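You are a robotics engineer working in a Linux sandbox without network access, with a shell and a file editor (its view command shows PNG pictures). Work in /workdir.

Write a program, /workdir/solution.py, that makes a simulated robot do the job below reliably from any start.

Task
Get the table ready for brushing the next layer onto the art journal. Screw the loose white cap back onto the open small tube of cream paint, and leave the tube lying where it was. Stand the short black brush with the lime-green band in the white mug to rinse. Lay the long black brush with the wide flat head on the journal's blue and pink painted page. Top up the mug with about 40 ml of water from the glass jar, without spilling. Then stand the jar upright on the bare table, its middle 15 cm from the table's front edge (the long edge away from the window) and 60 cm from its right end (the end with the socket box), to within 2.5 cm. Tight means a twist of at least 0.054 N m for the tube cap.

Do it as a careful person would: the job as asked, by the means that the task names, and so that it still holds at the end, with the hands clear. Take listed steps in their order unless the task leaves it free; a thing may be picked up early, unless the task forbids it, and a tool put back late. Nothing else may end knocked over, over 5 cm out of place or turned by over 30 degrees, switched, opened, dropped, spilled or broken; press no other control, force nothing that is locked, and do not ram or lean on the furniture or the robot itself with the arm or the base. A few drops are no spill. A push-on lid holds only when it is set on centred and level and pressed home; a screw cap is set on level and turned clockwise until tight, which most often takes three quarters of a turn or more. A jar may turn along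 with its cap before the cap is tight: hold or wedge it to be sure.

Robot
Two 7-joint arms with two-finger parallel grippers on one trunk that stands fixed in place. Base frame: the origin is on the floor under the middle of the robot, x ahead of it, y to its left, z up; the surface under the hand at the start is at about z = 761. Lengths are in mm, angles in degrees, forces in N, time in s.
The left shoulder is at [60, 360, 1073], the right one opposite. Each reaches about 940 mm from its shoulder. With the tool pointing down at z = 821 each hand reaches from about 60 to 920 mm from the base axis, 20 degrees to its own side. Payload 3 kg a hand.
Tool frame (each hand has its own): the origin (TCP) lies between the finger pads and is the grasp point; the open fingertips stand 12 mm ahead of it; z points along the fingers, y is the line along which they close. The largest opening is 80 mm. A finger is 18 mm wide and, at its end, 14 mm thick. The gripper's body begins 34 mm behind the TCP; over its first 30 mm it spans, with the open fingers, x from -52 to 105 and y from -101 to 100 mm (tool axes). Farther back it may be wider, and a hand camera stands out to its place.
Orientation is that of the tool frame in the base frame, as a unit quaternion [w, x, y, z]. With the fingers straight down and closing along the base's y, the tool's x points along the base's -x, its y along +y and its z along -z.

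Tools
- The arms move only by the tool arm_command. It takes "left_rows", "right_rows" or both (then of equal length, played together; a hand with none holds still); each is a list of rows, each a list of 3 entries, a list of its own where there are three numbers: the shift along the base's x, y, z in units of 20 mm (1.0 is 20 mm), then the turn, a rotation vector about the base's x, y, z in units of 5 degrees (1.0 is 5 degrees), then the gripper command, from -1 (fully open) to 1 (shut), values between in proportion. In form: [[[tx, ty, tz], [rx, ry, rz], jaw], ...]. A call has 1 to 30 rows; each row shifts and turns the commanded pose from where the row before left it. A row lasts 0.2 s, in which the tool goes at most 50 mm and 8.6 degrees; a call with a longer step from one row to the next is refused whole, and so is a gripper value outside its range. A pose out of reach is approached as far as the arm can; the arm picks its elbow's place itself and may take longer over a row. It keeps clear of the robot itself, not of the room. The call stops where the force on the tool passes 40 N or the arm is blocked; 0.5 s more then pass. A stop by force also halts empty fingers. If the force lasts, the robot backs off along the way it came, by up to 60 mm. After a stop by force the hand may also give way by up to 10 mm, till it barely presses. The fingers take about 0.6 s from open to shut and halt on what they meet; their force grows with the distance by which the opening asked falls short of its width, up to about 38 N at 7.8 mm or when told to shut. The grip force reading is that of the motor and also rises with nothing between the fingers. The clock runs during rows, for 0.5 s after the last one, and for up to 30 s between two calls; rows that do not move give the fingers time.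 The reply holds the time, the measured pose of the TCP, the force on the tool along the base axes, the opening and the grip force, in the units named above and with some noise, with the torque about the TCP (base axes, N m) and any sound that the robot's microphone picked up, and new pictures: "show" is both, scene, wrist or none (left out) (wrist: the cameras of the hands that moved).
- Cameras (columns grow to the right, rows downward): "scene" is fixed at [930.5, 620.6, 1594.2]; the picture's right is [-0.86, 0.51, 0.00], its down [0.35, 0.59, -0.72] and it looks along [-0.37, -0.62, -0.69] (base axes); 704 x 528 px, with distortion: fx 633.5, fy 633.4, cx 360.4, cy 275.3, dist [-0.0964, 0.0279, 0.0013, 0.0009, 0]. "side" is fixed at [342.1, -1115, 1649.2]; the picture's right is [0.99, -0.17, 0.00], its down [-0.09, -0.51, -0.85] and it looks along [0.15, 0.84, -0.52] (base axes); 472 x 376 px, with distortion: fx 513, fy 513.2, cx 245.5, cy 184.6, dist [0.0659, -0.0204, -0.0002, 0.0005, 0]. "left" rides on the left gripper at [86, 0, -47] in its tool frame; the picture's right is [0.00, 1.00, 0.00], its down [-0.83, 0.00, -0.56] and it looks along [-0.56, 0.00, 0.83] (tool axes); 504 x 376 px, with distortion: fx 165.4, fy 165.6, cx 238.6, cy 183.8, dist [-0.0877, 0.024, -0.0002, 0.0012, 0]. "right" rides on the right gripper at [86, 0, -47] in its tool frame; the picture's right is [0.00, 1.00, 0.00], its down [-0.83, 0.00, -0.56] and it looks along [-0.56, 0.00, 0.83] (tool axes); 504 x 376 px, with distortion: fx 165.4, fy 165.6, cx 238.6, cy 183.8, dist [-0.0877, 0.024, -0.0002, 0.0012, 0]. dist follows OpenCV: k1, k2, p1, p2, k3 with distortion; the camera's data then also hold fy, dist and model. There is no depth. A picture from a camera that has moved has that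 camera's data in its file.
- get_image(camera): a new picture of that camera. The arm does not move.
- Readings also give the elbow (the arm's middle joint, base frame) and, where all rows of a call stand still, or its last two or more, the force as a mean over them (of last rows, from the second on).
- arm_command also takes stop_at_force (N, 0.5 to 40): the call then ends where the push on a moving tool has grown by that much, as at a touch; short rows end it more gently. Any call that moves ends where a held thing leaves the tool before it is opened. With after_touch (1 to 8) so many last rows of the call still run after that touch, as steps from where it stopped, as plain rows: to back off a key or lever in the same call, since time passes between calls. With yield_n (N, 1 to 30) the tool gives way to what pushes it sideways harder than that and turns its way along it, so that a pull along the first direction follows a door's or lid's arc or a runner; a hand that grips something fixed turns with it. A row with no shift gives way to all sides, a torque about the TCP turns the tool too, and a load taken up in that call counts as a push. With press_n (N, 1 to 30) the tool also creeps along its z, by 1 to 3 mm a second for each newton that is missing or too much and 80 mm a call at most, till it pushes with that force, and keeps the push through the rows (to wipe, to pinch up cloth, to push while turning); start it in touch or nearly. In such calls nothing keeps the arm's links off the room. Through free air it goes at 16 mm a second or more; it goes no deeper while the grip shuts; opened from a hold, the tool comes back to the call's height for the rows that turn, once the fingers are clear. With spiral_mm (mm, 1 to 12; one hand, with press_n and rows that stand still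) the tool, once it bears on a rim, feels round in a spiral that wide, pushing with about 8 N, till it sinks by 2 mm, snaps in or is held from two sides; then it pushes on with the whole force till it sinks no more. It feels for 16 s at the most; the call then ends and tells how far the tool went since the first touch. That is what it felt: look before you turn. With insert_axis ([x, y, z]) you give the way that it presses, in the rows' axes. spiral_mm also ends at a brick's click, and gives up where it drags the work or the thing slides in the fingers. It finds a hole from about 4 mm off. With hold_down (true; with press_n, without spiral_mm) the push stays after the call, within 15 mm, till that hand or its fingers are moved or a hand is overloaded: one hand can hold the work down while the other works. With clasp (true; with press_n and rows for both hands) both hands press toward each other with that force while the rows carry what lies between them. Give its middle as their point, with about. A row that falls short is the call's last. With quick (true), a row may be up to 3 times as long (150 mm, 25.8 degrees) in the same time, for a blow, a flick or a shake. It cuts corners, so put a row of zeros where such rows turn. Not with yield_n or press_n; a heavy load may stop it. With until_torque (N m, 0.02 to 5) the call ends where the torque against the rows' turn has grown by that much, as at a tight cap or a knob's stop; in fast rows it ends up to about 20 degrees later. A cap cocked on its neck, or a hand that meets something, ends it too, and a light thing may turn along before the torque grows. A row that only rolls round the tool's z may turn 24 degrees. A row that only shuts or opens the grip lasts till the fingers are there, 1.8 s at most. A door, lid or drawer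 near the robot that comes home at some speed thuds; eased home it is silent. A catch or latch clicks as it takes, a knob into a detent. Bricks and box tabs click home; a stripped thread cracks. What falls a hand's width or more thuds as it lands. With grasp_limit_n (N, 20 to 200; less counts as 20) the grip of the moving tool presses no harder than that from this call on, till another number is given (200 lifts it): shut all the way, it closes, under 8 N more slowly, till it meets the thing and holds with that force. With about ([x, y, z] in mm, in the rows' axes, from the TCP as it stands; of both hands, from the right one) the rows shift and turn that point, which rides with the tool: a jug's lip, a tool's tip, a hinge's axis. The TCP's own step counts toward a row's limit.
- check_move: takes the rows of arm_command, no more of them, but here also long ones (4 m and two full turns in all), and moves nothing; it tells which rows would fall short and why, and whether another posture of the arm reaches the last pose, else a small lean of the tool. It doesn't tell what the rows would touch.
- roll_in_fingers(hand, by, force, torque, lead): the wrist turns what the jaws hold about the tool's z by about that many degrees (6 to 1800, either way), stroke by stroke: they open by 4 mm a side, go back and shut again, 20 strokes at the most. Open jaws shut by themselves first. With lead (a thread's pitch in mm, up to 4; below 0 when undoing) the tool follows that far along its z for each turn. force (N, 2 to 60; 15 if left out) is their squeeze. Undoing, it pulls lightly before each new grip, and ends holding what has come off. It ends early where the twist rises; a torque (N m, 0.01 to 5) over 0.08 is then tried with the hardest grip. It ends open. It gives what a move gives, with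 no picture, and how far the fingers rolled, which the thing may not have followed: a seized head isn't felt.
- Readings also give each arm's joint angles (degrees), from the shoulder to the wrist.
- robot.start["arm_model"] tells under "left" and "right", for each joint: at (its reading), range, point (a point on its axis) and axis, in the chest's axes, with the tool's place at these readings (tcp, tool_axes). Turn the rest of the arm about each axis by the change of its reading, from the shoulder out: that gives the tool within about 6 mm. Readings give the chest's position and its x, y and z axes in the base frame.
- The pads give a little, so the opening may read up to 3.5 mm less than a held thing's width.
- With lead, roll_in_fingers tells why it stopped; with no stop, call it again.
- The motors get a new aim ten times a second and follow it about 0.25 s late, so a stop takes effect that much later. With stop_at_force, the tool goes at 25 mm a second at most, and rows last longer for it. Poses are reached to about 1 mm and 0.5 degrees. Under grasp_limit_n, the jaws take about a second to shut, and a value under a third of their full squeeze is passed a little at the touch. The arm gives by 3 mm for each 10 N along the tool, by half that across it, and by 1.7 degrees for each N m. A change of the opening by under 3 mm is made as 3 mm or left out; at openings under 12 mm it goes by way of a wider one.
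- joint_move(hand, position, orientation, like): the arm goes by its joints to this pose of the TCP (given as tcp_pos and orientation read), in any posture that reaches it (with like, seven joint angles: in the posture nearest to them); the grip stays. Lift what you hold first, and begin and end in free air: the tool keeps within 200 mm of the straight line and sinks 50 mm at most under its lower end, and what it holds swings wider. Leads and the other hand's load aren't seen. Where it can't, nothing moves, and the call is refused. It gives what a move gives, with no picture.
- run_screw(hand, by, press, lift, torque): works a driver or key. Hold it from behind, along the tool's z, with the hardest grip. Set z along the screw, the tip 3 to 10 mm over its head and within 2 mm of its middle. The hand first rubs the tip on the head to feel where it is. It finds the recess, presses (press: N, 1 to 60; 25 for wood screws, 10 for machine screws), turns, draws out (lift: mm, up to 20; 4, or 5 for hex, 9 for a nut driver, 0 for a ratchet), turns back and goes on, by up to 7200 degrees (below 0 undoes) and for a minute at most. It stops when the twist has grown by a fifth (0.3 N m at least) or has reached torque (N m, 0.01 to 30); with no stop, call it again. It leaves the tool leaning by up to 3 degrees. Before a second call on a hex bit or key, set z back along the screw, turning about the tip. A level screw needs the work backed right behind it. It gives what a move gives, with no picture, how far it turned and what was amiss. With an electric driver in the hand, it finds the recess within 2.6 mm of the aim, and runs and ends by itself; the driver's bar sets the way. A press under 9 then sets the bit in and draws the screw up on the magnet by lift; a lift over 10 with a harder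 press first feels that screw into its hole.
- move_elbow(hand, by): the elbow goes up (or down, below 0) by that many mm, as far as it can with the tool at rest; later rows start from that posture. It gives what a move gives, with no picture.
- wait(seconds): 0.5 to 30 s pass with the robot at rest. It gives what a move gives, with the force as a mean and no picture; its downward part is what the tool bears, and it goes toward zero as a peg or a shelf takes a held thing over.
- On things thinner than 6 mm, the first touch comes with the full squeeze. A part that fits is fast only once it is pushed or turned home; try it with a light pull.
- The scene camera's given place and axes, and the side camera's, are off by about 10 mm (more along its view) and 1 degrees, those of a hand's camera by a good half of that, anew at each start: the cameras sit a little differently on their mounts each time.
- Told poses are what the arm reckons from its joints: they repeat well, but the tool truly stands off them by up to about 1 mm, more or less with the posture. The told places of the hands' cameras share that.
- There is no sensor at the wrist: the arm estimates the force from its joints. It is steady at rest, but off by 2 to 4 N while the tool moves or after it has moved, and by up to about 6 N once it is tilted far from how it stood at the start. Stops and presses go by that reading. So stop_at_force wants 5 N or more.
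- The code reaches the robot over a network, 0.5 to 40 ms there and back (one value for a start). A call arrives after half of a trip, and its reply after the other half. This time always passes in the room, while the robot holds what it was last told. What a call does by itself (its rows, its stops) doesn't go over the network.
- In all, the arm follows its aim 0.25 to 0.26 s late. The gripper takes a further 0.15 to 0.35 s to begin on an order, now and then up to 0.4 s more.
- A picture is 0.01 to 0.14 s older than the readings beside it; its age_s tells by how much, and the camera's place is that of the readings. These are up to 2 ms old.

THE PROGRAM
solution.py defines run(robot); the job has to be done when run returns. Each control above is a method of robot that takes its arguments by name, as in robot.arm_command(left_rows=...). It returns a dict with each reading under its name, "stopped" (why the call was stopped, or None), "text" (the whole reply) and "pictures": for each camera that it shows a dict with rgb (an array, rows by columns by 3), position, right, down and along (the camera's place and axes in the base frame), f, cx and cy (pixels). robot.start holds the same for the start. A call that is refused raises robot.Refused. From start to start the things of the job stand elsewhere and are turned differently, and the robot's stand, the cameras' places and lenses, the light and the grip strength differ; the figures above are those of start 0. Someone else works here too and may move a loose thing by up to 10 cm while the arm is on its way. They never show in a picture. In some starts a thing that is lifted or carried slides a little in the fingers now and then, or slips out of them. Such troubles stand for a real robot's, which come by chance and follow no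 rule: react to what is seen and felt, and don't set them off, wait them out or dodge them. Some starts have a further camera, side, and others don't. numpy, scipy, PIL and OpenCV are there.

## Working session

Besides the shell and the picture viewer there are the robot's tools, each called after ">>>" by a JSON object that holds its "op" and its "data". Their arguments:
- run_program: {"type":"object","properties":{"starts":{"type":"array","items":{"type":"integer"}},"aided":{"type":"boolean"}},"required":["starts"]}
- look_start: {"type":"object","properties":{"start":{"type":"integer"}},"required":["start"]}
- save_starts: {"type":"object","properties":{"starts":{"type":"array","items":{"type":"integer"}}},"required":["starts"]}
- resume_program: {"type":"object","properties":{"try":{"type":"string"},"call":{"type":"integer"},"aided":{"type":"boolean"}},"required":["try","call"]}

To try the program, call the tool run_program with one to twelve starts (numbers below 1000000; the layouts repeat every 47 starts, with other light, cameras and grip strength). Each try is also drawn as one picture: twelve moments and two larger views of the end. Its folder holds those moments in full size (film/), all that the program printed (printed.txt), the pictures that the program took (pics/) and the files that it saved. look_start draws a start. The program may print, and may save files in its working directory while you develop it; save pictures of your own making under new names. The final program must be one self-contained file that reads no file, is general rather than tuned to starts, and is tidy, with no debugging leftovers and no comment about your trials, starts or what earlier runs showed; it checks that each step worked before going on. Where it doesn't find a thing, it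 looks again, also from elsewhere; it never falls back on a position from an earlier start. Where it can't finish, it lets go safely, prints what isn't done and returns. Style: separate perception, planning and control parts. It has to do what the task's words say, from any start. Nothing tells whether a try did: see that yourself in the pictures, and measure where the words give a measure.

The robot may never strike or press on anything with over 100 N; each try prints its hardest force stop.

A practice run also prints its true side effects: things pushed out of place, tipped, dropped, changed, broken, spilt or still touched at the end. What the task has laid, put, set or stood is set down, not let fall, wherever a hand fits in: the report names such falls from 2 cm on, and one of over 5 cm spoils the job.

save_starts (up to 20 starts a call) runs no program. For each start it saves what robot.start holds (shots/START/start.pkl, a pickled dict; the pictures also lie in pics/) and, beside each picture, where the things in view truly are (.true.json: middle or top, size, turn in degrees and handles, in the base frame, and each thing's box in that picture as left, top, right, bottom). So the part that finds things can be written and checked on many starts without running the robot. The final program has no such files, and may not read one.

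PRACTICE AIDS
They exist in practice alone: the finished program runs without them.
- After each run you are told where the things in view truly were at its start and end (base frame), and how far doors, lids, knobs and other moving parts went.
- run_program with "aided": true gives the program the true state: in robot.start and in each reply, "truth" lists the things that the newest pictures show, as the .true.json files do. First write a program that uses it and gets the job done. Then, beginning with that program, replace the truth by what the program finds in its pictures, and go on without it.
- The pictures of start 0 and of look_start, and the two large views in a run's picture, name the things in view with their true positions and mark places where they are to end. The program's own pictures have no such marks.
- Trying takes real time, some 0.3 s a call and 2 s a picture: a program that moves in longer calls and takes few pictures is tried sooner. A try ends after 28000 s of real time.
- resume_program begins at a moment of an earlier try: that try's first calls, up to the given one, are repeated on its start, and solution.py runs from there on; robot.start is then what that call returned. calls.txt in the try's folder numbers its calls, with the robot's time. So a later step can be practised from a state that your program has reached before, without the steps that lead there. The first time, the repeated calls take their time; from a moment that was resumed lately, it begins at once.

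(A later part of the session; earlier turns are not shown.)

View /workdir/tmp/m1.png

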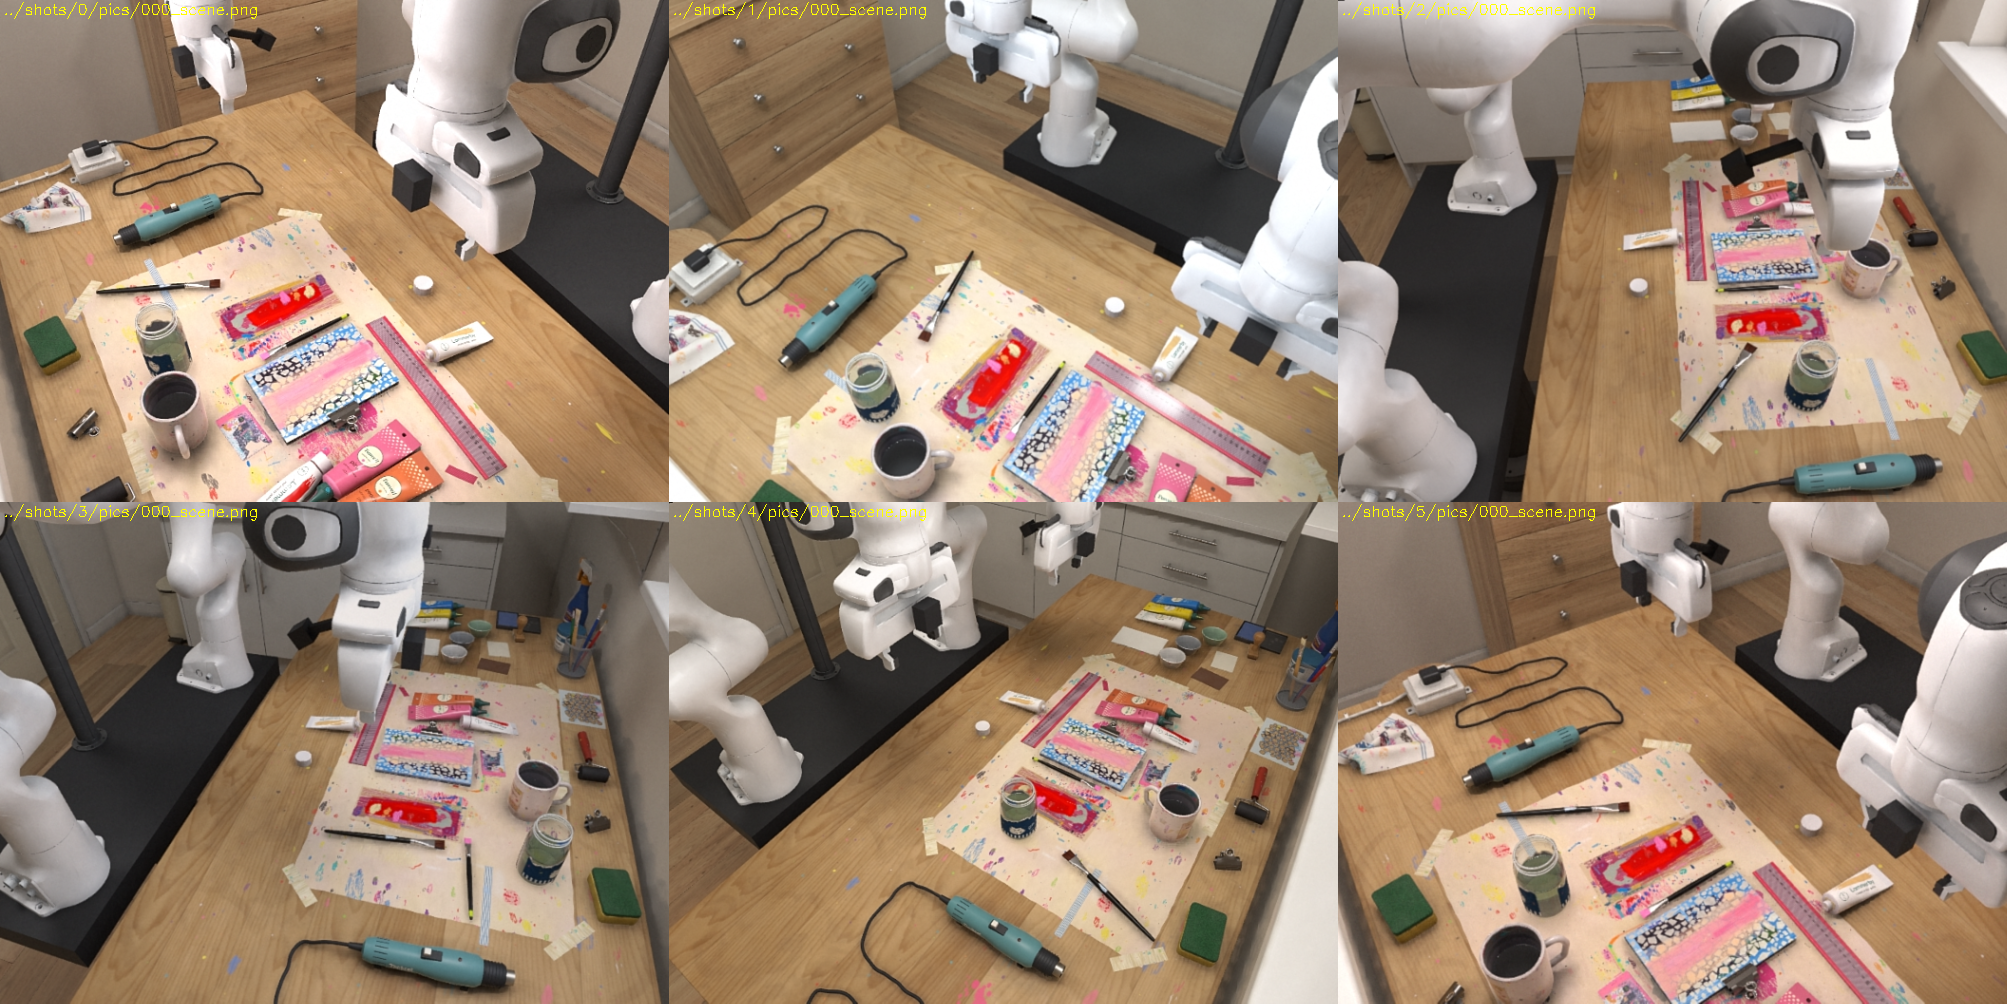

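View /workdir/tmp/m3.png

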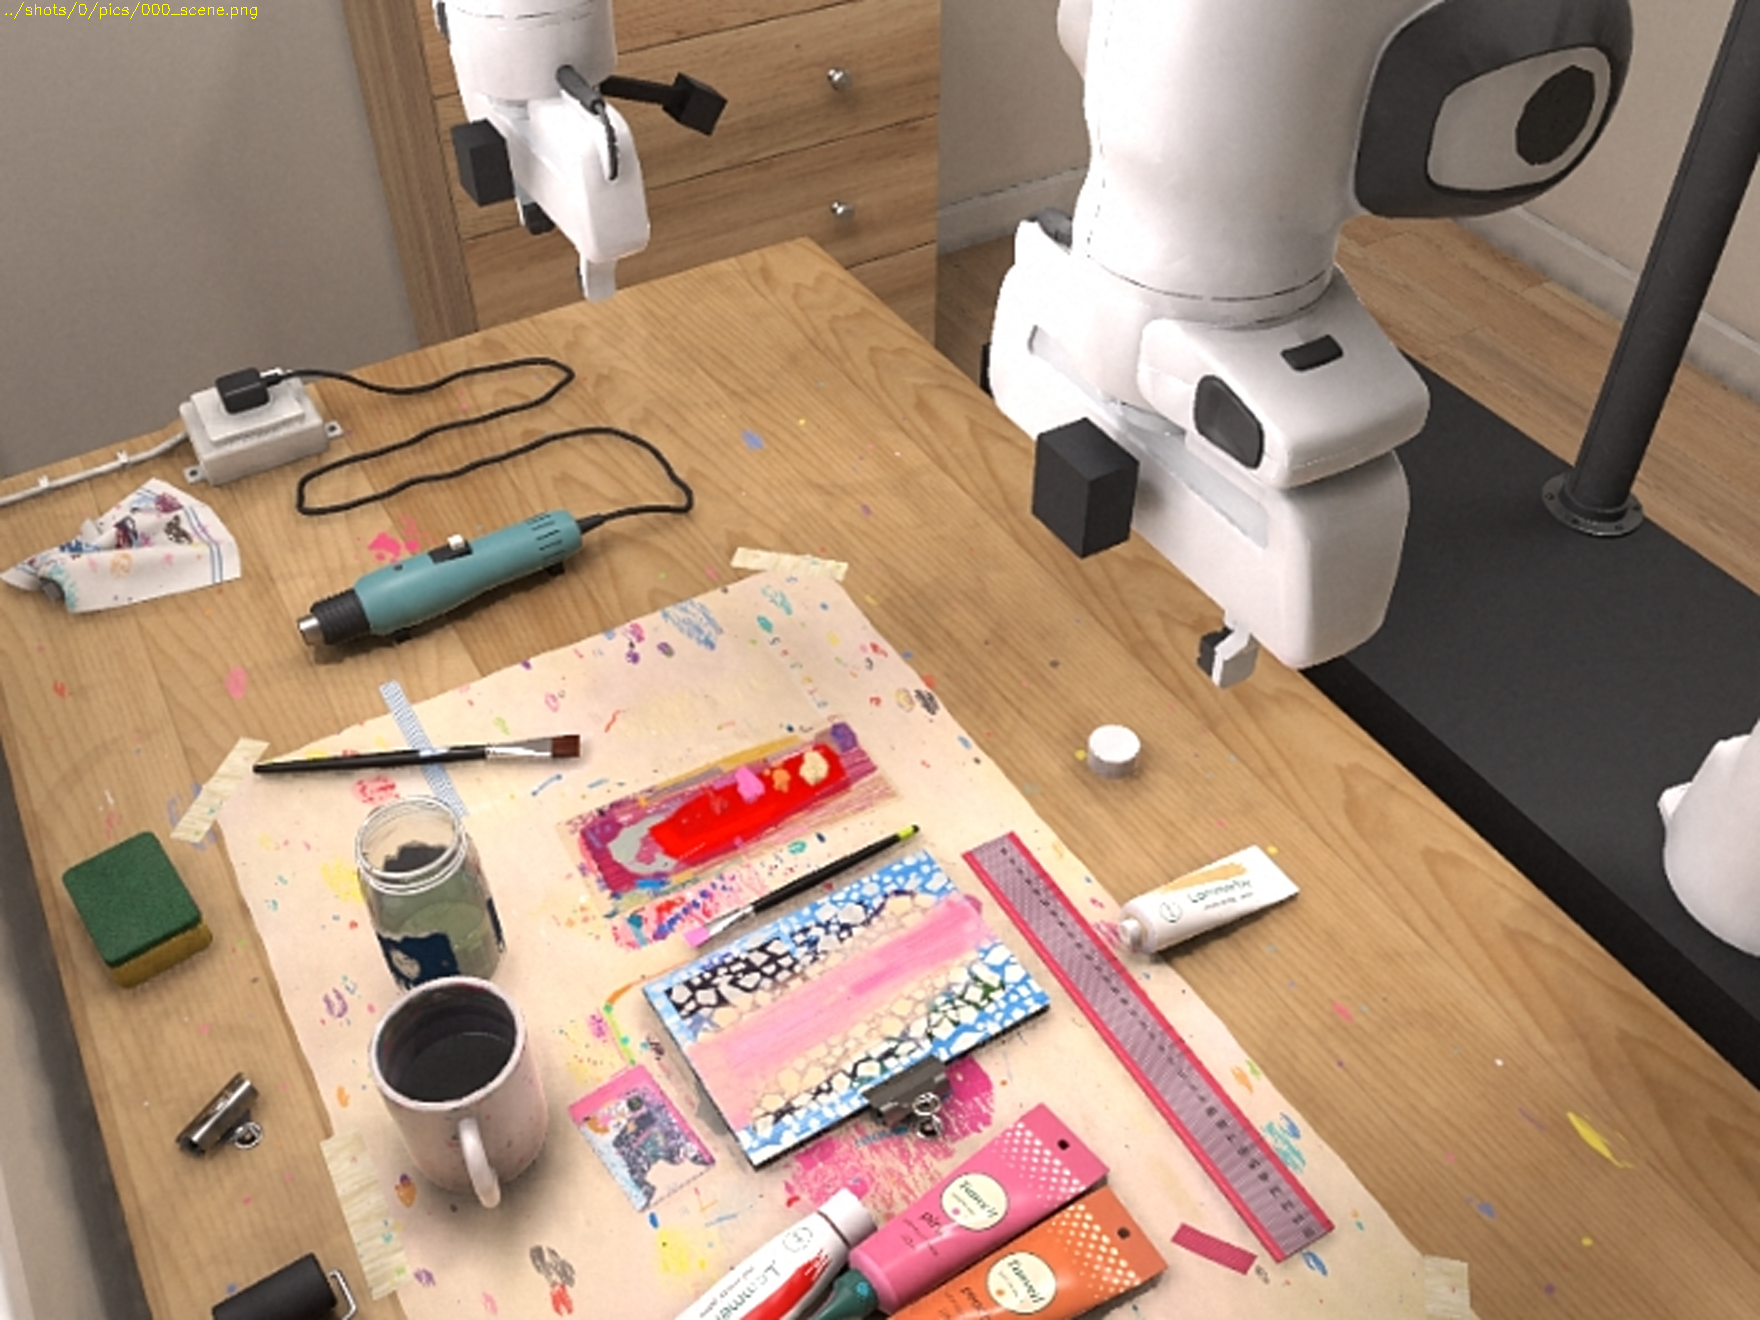

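```bash
cd /workdir; cat > tmp/tab.py <<'E'
import json,glob,pickle,numpy as np,os
names=set()
def truth(i):
    T={}
    for f in glob.glob(f'/workdir/shots/{i}/pics/*.true.json'):
        for t in json.load(open(f))['things']: T[t['name']]=t
    return T
if __name__=='__main__':
  for i in sorted(int(x) for x in os.listdir('/workdir/shots')):
    T=truth(i); names|=set(T)
    s=f'{i:2d} '
    for n,a in [('small cream paint tube','tube'),('lime-banded brush','lime'),('wide flat brush','wide'),('rinsing mug','mug'),('water jar','jar'),('art journal','jrn'),('table front','tab')]:
        t=T.get(n)
        if t is None: s+=a+' None | '; continue
        c=t.get('centre',t.get('top'))
        s+=f"{a} {c[0]:4.0f},{c[1]:4.0f},{c[2]:3.0f} y{t['yaw']:4.0f}|"
    print(s)
  print(names)
  for i in sorted(int(x) for x in os.listdir('/workdir/shots')):
    d=pickle.load(open(f'/workdir/shots/{i}/start.pkl','rb'))
    T=truth(i)
    print(i,list(d['pictures']),d['pictures']['scene']['position'],d['pictures']['scene']['f'],d['pictures']['left']['f'],d['left_tcp_pos'],d['right_tcp_pos'],d['chest position'],T['water jar']['size'],T['rinsing mug']['size'],T['small cream paint tube']['size'])
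E
python3 tmp/tab.py
```

```text
 0 tube  430, 180,772 y -90|lime  638,  29,766 y   1|wide  841,-218,767 y 156|mug  902, 108,810 y -10|jar  872, -33,825 y  26|jrn  667, 122,766 y -89|tab  345, 100,760 y -90|
 1 tube  480, 130,772 y -90|lime  688, -21,766 y   1|wide  602,-293,767 y  15|mug  910, -97,810 y  40|jar  866,-231,825 y-159|jrn  717,  72,766 y -89|tab  395,  50,760 y -90|
 2 tube  430, 130,772 y -90|lime  638, -21,766 y   1|wide  534,-258,767 y  52|mug  874, -20,810 y -89|jar  689,-269,825 y  54|jrn  667,  72,766 y -89|tab  345,  50,760 y -90|
 3 tube  430, 180,772 y -90|lime  791,-189,766 y  97|wide  613,-136,767 y   6|mug  911,  21,810 y -87|jar  908,-140,825 y 104|jrn  667, 122,766 y -89|tab  345, 100,760 y -90|
 4 tube  430, 180,772 y -90|lime  638,  29,766 y   1|wide  872,-191,767 y 162|mug  882,  26,810 y  77|jar  638,-153,825 y  85|jrn  667, 122,766 y -89|tab  345, 100,760 y -90|
 5 tube  430, 180,772 y -90|lime  638,  29,766 y   1|wide  751,-228,767 y 153|mug  912,  39,810 y  85|jar  843, -72,825 y -10|jrn  667, 122,766 y -89|tab  345, 100,760 y -90|
 6 tube  480,  80,772 y -90|lime  688, -71,766 y   1|wide  916,-289,767 y-173|mug  883, -95,810 y-100|jar  673,-259,825 y-121|jrn  717,  22,766 y -89|tab  395,   0,760 y -90|
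 7 tube  480, 180,772 y -90|lime  688,  29,766 y   1|wide  899,-199,767 y 180|mug  893, -15,810 y  92|jar  943,-128,825 y-158|jrn  717, 122,766 y -89|tab  395, 100,760 y -90|
 8 tube  430, 130,772 y -90|lime  709, -34,766 y   2|wide  615,-257,767 y -21|mug  894, -96,810 y  19|jar  772,-284,825 y  96|jrn  667,  72,766 y -89|tab  345,  50,760 y -90|
 9 tube  480, 130,772 y -90|lime  706,-260,766 y  23|wide  647,-191,767 y   0|mug  883, -45,810 y-100|jar  940,-167,825 y 153|jrn  717,  72,766 y -89|tab  395,  50,760 y -90|
10 tube  480, 130,772 y -90|lime  688, -21,766 y   1|wide  776,-218,767 y-170|mug  883, -45,810 y-100|jar  952,-262,825 y  91|jrn  717,  72,766 y -89|tab  395,  50,760 y -90|
11 tube  430,  80,772 y -90|lime  866,-156,766 y-175|wide  624,-295,767 y  23|mug  915, -24,810 y-179|jar  818,-267,825 y  16|jrn  667,  22,766 y -89|tab  345,   0,760 y -90|
12 tube  430,  80,772 y -90|lime  638, -71,766 y   1|wide  623,-254,767 y  18|mug  930, -86,810 y -10|jar  831,-275,825 y 115|jrn  667,  22,766 y -89|tab  345,   0,760 y -90|
13 tube  480, 180,772 y -90|lime  688,  29,766 y   1|wide  647,-141,767 y   0|mug  869, -47,810 y 155|jar  884,-241,825 y 115|jrn  717, 122,766 y -89|tab  395, 100,760 y -90|
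14 tube  430, 180,772 y -90|lime  638,  29,766 y   1|wide  645,-196,767 y  10|mug  877,  26,810 y 163|jar  854,-111,825 y-113|jrn  667, 122,766 y -89|tab  345, 100,760 y -90|
15 tube  430, 180,772 y -90|lime  638,  29,766 y   1|wide  674,-224,767 y 171|mug  833,   5,810 y-100|jar  935,-212,825 y-135|jrn  667, 122,766 y -89|tab  345, 100,760 y -90|
16 tube  430, 280,772 y -90|lime  928, 260,766 y -98|wide  710,-212,766 y-161|mug  833, 105,810 y-100|jar  888,-105,825 y-134|jrn  667, 222,766 y -89|tab  345, 200,760 y -90|
17 tube  430, 130,772 y -90|lime  573,-274,766 y  29|wide  858,-232,767 y 179|mug  833, -45,810 y-100|jar  865,-161,825 y   1|jrn  667,  72,766 y -89|tab  345,  50,760 y -90|
18 tube  480,  80,772 y -90|lime  662,-235,766 y -10|wide  876,-301,767 y-170|mug  883, -95,810 y-100|jar  867,-190,825 y-112|jrn  717,  22,766 y -89|tab  395,   0,760 y -90|
19 tube  430, 180,772 y -90|lime  774,-193,766 y 108|wide  560,-164,767 y  22|mug  843,  35,810 y   0|jar  918,-114,825 y  -7|jrn  667, 122,766 y -89|tab  345, 100,760 y -90|
20 tube  430, 180,772 y -90|lime  823,-186,766 y 167|wide  632,-200,767 y -53|mug  914,  40,810 y  93|jar  817, -90,825 y-112|jrn  667, 122,766 y -89|tab  345, 100,760 y -90|
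21 tube  430, 180,772 y -90|lime  638,  29,766 y   1|wide  708,-253,767 y  -2|mug  833,   5,810 y-100|jar  805,-147,825 y  10|jrn  667, 122,766 y -89|tab  345, 100,760 y -90|
22 tube  480, 180,772 y -90|lime  688,  29,766 y   1|wide  602,-258,767 y   4|mug  883,   5,810 y-100|jar  869,-191,825 y-117|jrn  717, 122,766 y -89|tab  395, 100,760 y -90|
23 tube  430, 180,772 y -90|lime  667,  20,766 y  -3|wide  597,-141,767 y   0|mug  875, -94,810 y 121|jar  767,-226,825 y-109|jrn  667, 122,766 y -89|tab  345, 100,760 y -90|
24 tube  480, 130,772 y -90|lime  688, -21,766 y   1|wide  872,-252,767 y 173|mug  904, -30,810 y  26|jar  879,-167,825 y 172|jrn  717,  72,766 y -89|tab  395,  50,760 y -90|
25 tube  430, 180,772 y -90|lime  638,  29,766 y   1|wide  854,-194,767 y 105|mug  883,  24,810 y -63|jar  945,-138,825 y  85|jrn  667, 122,766 y -89|tab  345, 100,760 y -90|
26 tube  480,  80,772 y -90|lime  632, -76,766 y   1|wide  925,-353,767 y-171|mug  909,-123,810 y  11|jar  730,-318,825 y -71|jrn  717,  22,766 y -89|tab  395,   0,760 y -90|
27 tube  430, 180,772 y -90|lime  638,  29,766 y   1|wide  597,-141,767 y   0|mug  868,  25,810 y-109|jar  924,-115,825 y 126|jrn  667, 122,766 y -89|tab  345, 100,760 y -90|
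28 tube  480,  80,772 y -90|lime  688, -71,766 y   1|wide  798,-280,767 y  -3|mug  883, -95,810 y-100|jar  867,-190,825 y-112|jrn  717,  22,766 y -89|tab  395,   0,760 y -90|
29 tube  430, 130,772 y -90|lime  588, -36,766 y   8|wide  751,-223,767 y   5|mug  833, -45,810 y-100|jar  817,-140,825 y-112|jrn  667,  72,766 y -89|tab  345,  50,760 y -90|
30 tube  430, 380,772 y -90|lime  942, 188,766 y  94|wide  615, -54,767 y   1|mug  686,  20,810 y  90|jar  823, -12,825 y 161|jrn  667, 322,766 y -89|tab  345, 300,760 y -90|
31 tube  480, 130,772 y -90|lime  688, -21,766 y   1|wide  647,-191,767 y   0|mug  955,-148,810 y  47|jar  696,-280,825 y 158|jrn  717,  72,766 y -89|tab  395,  50,760 y -90|
32 tube  430, 180,772 y -90|lime  638,  29,766 y   1|wide  714,-220,767 y -10|mug  833,   5,810 y-100|jar  912,-210,825 y-139|jrn  667, 122,766 y -89|tab  345, 100,760 y -90|
33 tube  480, 130,772 y -90|lime  688, -21,766 y   1|wide  830,-264,767 y-150|mug  883, -45,810 y-100|jar  867,-140,825 y-112|jrn  717,  72,766 y -89|tab  395,  50,760 y -90|
{'nozzle cap', 'small cream paint tube', 'art journal', 'pink grid ruler', 'painted page', 'small red paint tube', 'heat tool switch', 'wide flat brush bristles', 'wide flat brush', 'paint palette', 'lime-banded brush bristles', 'pink paint dab', 'red paint dab', 'clip lever', 'peach paint dab', 'table front', 'lime-banded brush', 'ribbon offcut', 'large pink paint tube', 'cream paint dab', 'rinsing mug', 'water jar', 'large peach paint tube', 'bulldog clip', 'heat tool', 'tube cap'}
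0 ['scene', 'right', 'left', 'side'] [ 930.5  620.6 1594.2] 633.5 165.4 [595.0, 263.4, 1181.2] [661.1, -216.3, 1125.7] [0.0, -0.1, 1073.1] [73.0, 71.0, 128.0] [86.0, 119.0, 97.0] [46.0, 35.0, 132.0]
1 ['scene', 'right', 'left', 'side'] [1076.   210.4 1643. ] 586.0 165.4 [652.8, 221.9, 1109.2] [435.3, -286.4, 1145.9] [-0.1, 0.2, 1073.0] [73.0, 71.0, 128.0] [86.0, 119.0, 97.0] [46.0, 35.0, 132.0]
2 ['scene', 'right', 'left', 'side'] [ 445.7 -709.4 1583.3] 553.0 165.4 [624.7, 145.8, 1097.3] [625.2, -278.9, 1193.2] [0.2, 0.0, 1072.9] [73.0, 71.0, 128.0] [86.0, 119.0, 97.0] [46.0, 35.0, 132.0]
3 ['scene', 'right', 'left', 'side'] [ 706.9 -713.3 1498. ] 515.3 165.4 [563.9, 253.0, 1145.6] [613.8, -224.9, 1166.6] [-0.0, 0.0, 1073.0] [73.0, 71.0, 128.0] [86.0, 119.0, 97.0] [46.0, 35.0, 132.0]
4 ['scene', 'right', 'left', 'side'] [ 969.4 -620.5 1586.4] 503.9 165.4 [504.4, 223.6, 1137.3] [490.1, -213.5, 1190.9] [0.1, -0.0, 1073.1] [73.0, 71.0, 128.0] [86.0, 119.0, 97.0] [46.0, 35.0, 132.0]
5 ['scene', 'right', 'left', 'side'] [ 968.4  505.2 1611.4] 670.3 165.4 [578.4, 310.6, 1119.9] [562.2, -174.1, 1133.5] [-0.1, -0.0, 1073.0] [73.0, 71.0, 128.0] [86.0, 119.0, 97.0] [46.0, 35.0, 132.0]
6 ['scene', 'right', 'left', 'side'] [1110.1 -675.9 1544. ] 515.9 165.4 [551.9, 113.8, 1116.4] [559.4, -357.3, 1163.1] [-0.0, 0.1, 1073.1] [73.0, 71.0, 128.0] [86.0, 119.0, 97.0] [46.0, 35.0, 132.0]
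7 ['scene', 'right', 'left', 'side'] [ 870.5 -718.8 1526.6] 568.1 165.4 [518.4, 191.5, 1120.2] [530.0, -212.3, 1110.0] [-0.0, 0.0, 1073.0] [73.0, 71.0, 128.0] [86.0, 119.0, 97.0] [46.0, 35.0, 132.0]
8 ['scene', 'right', 'left', 'side'] [  812.3 -1071.   1653.1] 670.3 165.4 [552.3, 126.8, 1160.3] [537.1, -283.0, 1115.7] [-0.1, 0.2, 1073.2] [73.0, 71.0, 128.0] [86.0, 119.0, 97.0] [46.0, 35.0, 132.0]
9 ['scene', 'right', 'left', 'side'] [1110.2 -608.6 1399.2] 565.3 165.4 [640.9, 253.4, 1137.6] [471.2, -231.6, 1094.1] [-0.0, -0.1, 1073.0] [73.0, 71.0, 128.0] [86.0, 119.0, 97.0] [46.0, 35.0, 132.0]
10 ['scene', 'right', 'left', 'side'] [ 934.9 -670.2 1556.3] 530.4 165.4 [532.2, 239.8, 1088.6] [551.1, -300.1, 1107.8] [-0.0, -0.1, 1073.2] [73.0, 71.0, 128.0] [86.0, 119.0, 97.0] [46.0, 35.0, 132.0]
11 ['scene', 'right', 'left', 'side'] [ 819.8 -585.9 1675.7] 600.8 165.4 [655.5, 157.1, 1155.1] [441.7, -310.5, 1114.7] [0.1, -0.0, 1073.2] [73.0, 71.0, 128.0] [86.0, 119.0, 97.0] [46.0, 35.0, 132.0]
12 ['scene', 'right', 'left', 'side'] [1079.9  -65.5 1700.4] 447.8 165.4 [613.2, 182.1, 1169.0] [520.1, -267.4, 1099.5] [-0.0, 0.0, 1072.9] [73.0, 71.0, 128.0] [86.0, 119.0, 97.0] [46.0, 35.0, 132.0]
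13 ['scene', 'right', 'left', 'side'] [1010.4 -283.  1727.3] 465.9 165.4 [587.9, 303.1, 1110.6] [601.5, -291.8, 1149.6] [-0.1, 0.0, 1072.9] [73.0, 71.0, 128.0] [86.0, 119.0, 97.0] [46.0, 35.0, 132.0]
14 ['scene', 'right', 'left', 'side'] [ 924.7  422.5 1664.2] 619.1 165.4 [563.8, 316.3, 1171.8] [553.8, -268.2, 1170.6] [0.0, -0.0, 1072.9] [73.0, 71.0, 128.0] [86.0, 119.0, 97.0] [46.0, 35.0, 132.0]
15 ['scene', 'right', 'left', 'side'] [1028.2 -561.1 1576.6] 499.3 165.4 [609.2, 302.4, 1124.7] [592.5, -245.7, 1165.0] [-0.1, 0.1, 1072.9] [73.0, 71.0, 128.0] [86.0, 119.0, 97.0] [46.0, 35.0, 132.0]
16 ['scene', 'right', 'left', 'side'] [1075.7 -333.2 1672.7] 532.9 165.4 [488.6, 257.0, 1116.7] [525.4, -119.1, 1189.4] [-0.1, -0.2, 1073.2] [73.0, 71.0, 128.0] [86.0, 119.0, 97.0] [46.0, 35.0, 132.0]
17 ['scene', 'right', 'left', 'side'] [1062.7 -585.5 1559.4] 489.9 165.4 [516.9, 177.3, 1167.5] [567.0, -320.1, 1179.3] [0.1, -0.0, 1072.9] [73.0, 71.0, 128.0] [86.0, 119.0, 97.0] [46.0, 35.0, 132.0]
18 ['scene', 'right', 'left', 'side'] [1001.5 -513.7 1712.9] 487.6 165.4 [635.3, 228.2, 1139.7] [527.6, -359.7, 1180.2] [0.0, -0.1, 1072.9] [73.0, 71.0, 128.0] [86.0, 119.0, 97.0] [46.0, 35.0, 132.0]
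19 ['scene', 'right', 'left', 'side'] [1006.7 -509.2 1544.3] 548.1 165.4 [613.5, 248.4, 1116.9] [527.8, -199.6, 1175.0] [-0.1, -0.1, 1072.9] [73.0, 71.0, 128.0] [86.0, 119.0, 97.0] [46.0, 35.0, 132.0]
20 ['scene', 'right', 'left', 'side'] [ 982.9 -582.3 1515.8] 481.4 165.4 [533.5, 256.1, 1191.9] [593.9, -312.4, 1137.8] [-0.0, -0.1, 1073.1] [73.0, 71.0, 128.0] [86.0, 119.0, 97.0] [46.0, 35.0, 132.0]
21 ['scene', 'right', 'left', 'side'] [1111.3  -60.6 1635. ] 502.3 165.4 [602.5, 268.5, 1196.2] [613.4, -261.5, 1182.7] [-0.0, -0.1, 1073.1] [73.0, 71.0, 128.0] [86.0, 119.0, 97.0] [46.0, 35.0, 132.0]
22 ['scene', 'right', 'left', 'side'] [1110.8   29.6 1643.8] 478.6 165.4 [603.2, 240.9, 1157.6] [533.1, -188.3, 1127.4] [-0.0, -0.0, 1073.2] [73.0, 71.0, 128.0] [86.0, 119.0, 97.0] [46.0, 35.0, 132.0]
23 ['scene', 'right', 'left', 'side'] [1066.5  316.7 1613.9] 610.4 165.4 [551.9, 265.5, 1139.8] [634.3, -287.4, 1100.6] [0.1, 0.1, 1072.9] [73.0, 71.0, 128.0] [86.0, 119.0, 97.0] [46.0, 35.0, 132.0]
24 ['scene', 'right', 'left', 'side'] [ 897.3 -736.5 1543.1] 550.6 165.4 [520.8, 193.2, 1110.8] [574.7, -323.9, 1104.6] [0.1, 0.2, 1072.7] [73.0, 71.0, 128.0] [86.0, 119.0, 97.0] [46.0, 35.0, 132.0]
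25 ['scene', 'right', 'left', 'side'] [1076.5  -42.2 1728.2] 452.5 165.4 [630.1, 246.1, 1094.4] [470.1, -217.6, 1152.1] [-0.0, 0.2, 1073.2] [73.0, 71.0, 128.0] [86.0, 119.0, 97.0] [46.0, 35.0, 132.0]
26 ['scene', 'right', 'left', 'side'] [ 915.1  474.2 1699.2] 599.9 165.4 [562.4, 144.6, 1199.6] [544.0, -307.7, 1158.3] [-0.0, 0.0, 1073.1] [73.0, 71.0, 128.0] [86.0, 119.0, 97.0] [46.0, 35.0, 132.0]
27 ['scene', 'right', 'left', 'side'] [ 992.7  489.6 1610.9] 670.3 165.4 [480.4, 233.6, 1131.2] [613.3, -203.0, 1103.9] [0.2, 0.0, 1072.9] [73.0, 71.0, 128.0] [86.0, 119.0, 97.0] [46.0, 35.0, 132.0]
28 ['scene', 'right', 'left', 'side'] [ 959.1  266.3 1656. ] 615.6 165.4 [500.7, 147.6, 1136.6] [526.4, -377.8, 1136.7] [-0.0, 0.1, 1073.0] [73.0, 71.0, 128.0] [86.0, 119.0, 97.0] [46.0, 35.0, 132.0]
29 ['scene', 'right', 'left', 'side'] [1057.4   91.2 1668.8] 505.1 165.4 [562.7, 227.9, 1092.2] [572.2, -287.9, 1107.2] [-0.1, -0.1, 1072.9] [73.0, 71.0, 128.0] [86.0, 119.0, 97.0] [46.0, 35.0, 132.0]
30 ['scene', 'right', 'left', 'side'] [ 937.4  616.9 1658.8] 537.8 165.4 [476.3, 433.1, 1169.7] [543.5, -42.2, 1114.3] [-0.1, -0.1, 1073.0] [73.0, 71.0, 128.0] [86.0, 119.0, 97.0] [46.0, 35.0, 132.0]
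31 ['scene', 'right', 'left', 'side'] [1160.3   54.2 1680.4] 491.4 165.4 [541.0, 199.2, 1089.9] [599.2, -306.1, 1108.6] [0.1, -0.1, 1073.1] [73.0, 71.0, 128.0] [86.0, 119.0, 97.0] [46.0, 35.0, 132.0]
32 ['scene', 'right', 'left', 'side'] [1095.4  117.7 1714.9] 543.1 165.4 [615.6, 233.2, 1155.4] [612.3, -246.5, 1088.5] [-0.1, 0.0, 1073.1] [73.0, 71.0, 128.0] [86.0, 119.0, 97.0] [46.0, 35.0, 132.0]
33 ['scene', 'right', 'left', 'side'] [1143.9 -529.9 1532.6] 468.0 165.4 [521.7, 229.9, 1154.0] [497.7, -186.7, 1170.5] [-0.0, 0.1, 1073.1] [73.0, 71.0, 128.0] [86.0, 119.0, 97.0] [46.0, 35.0, 132.0]
```

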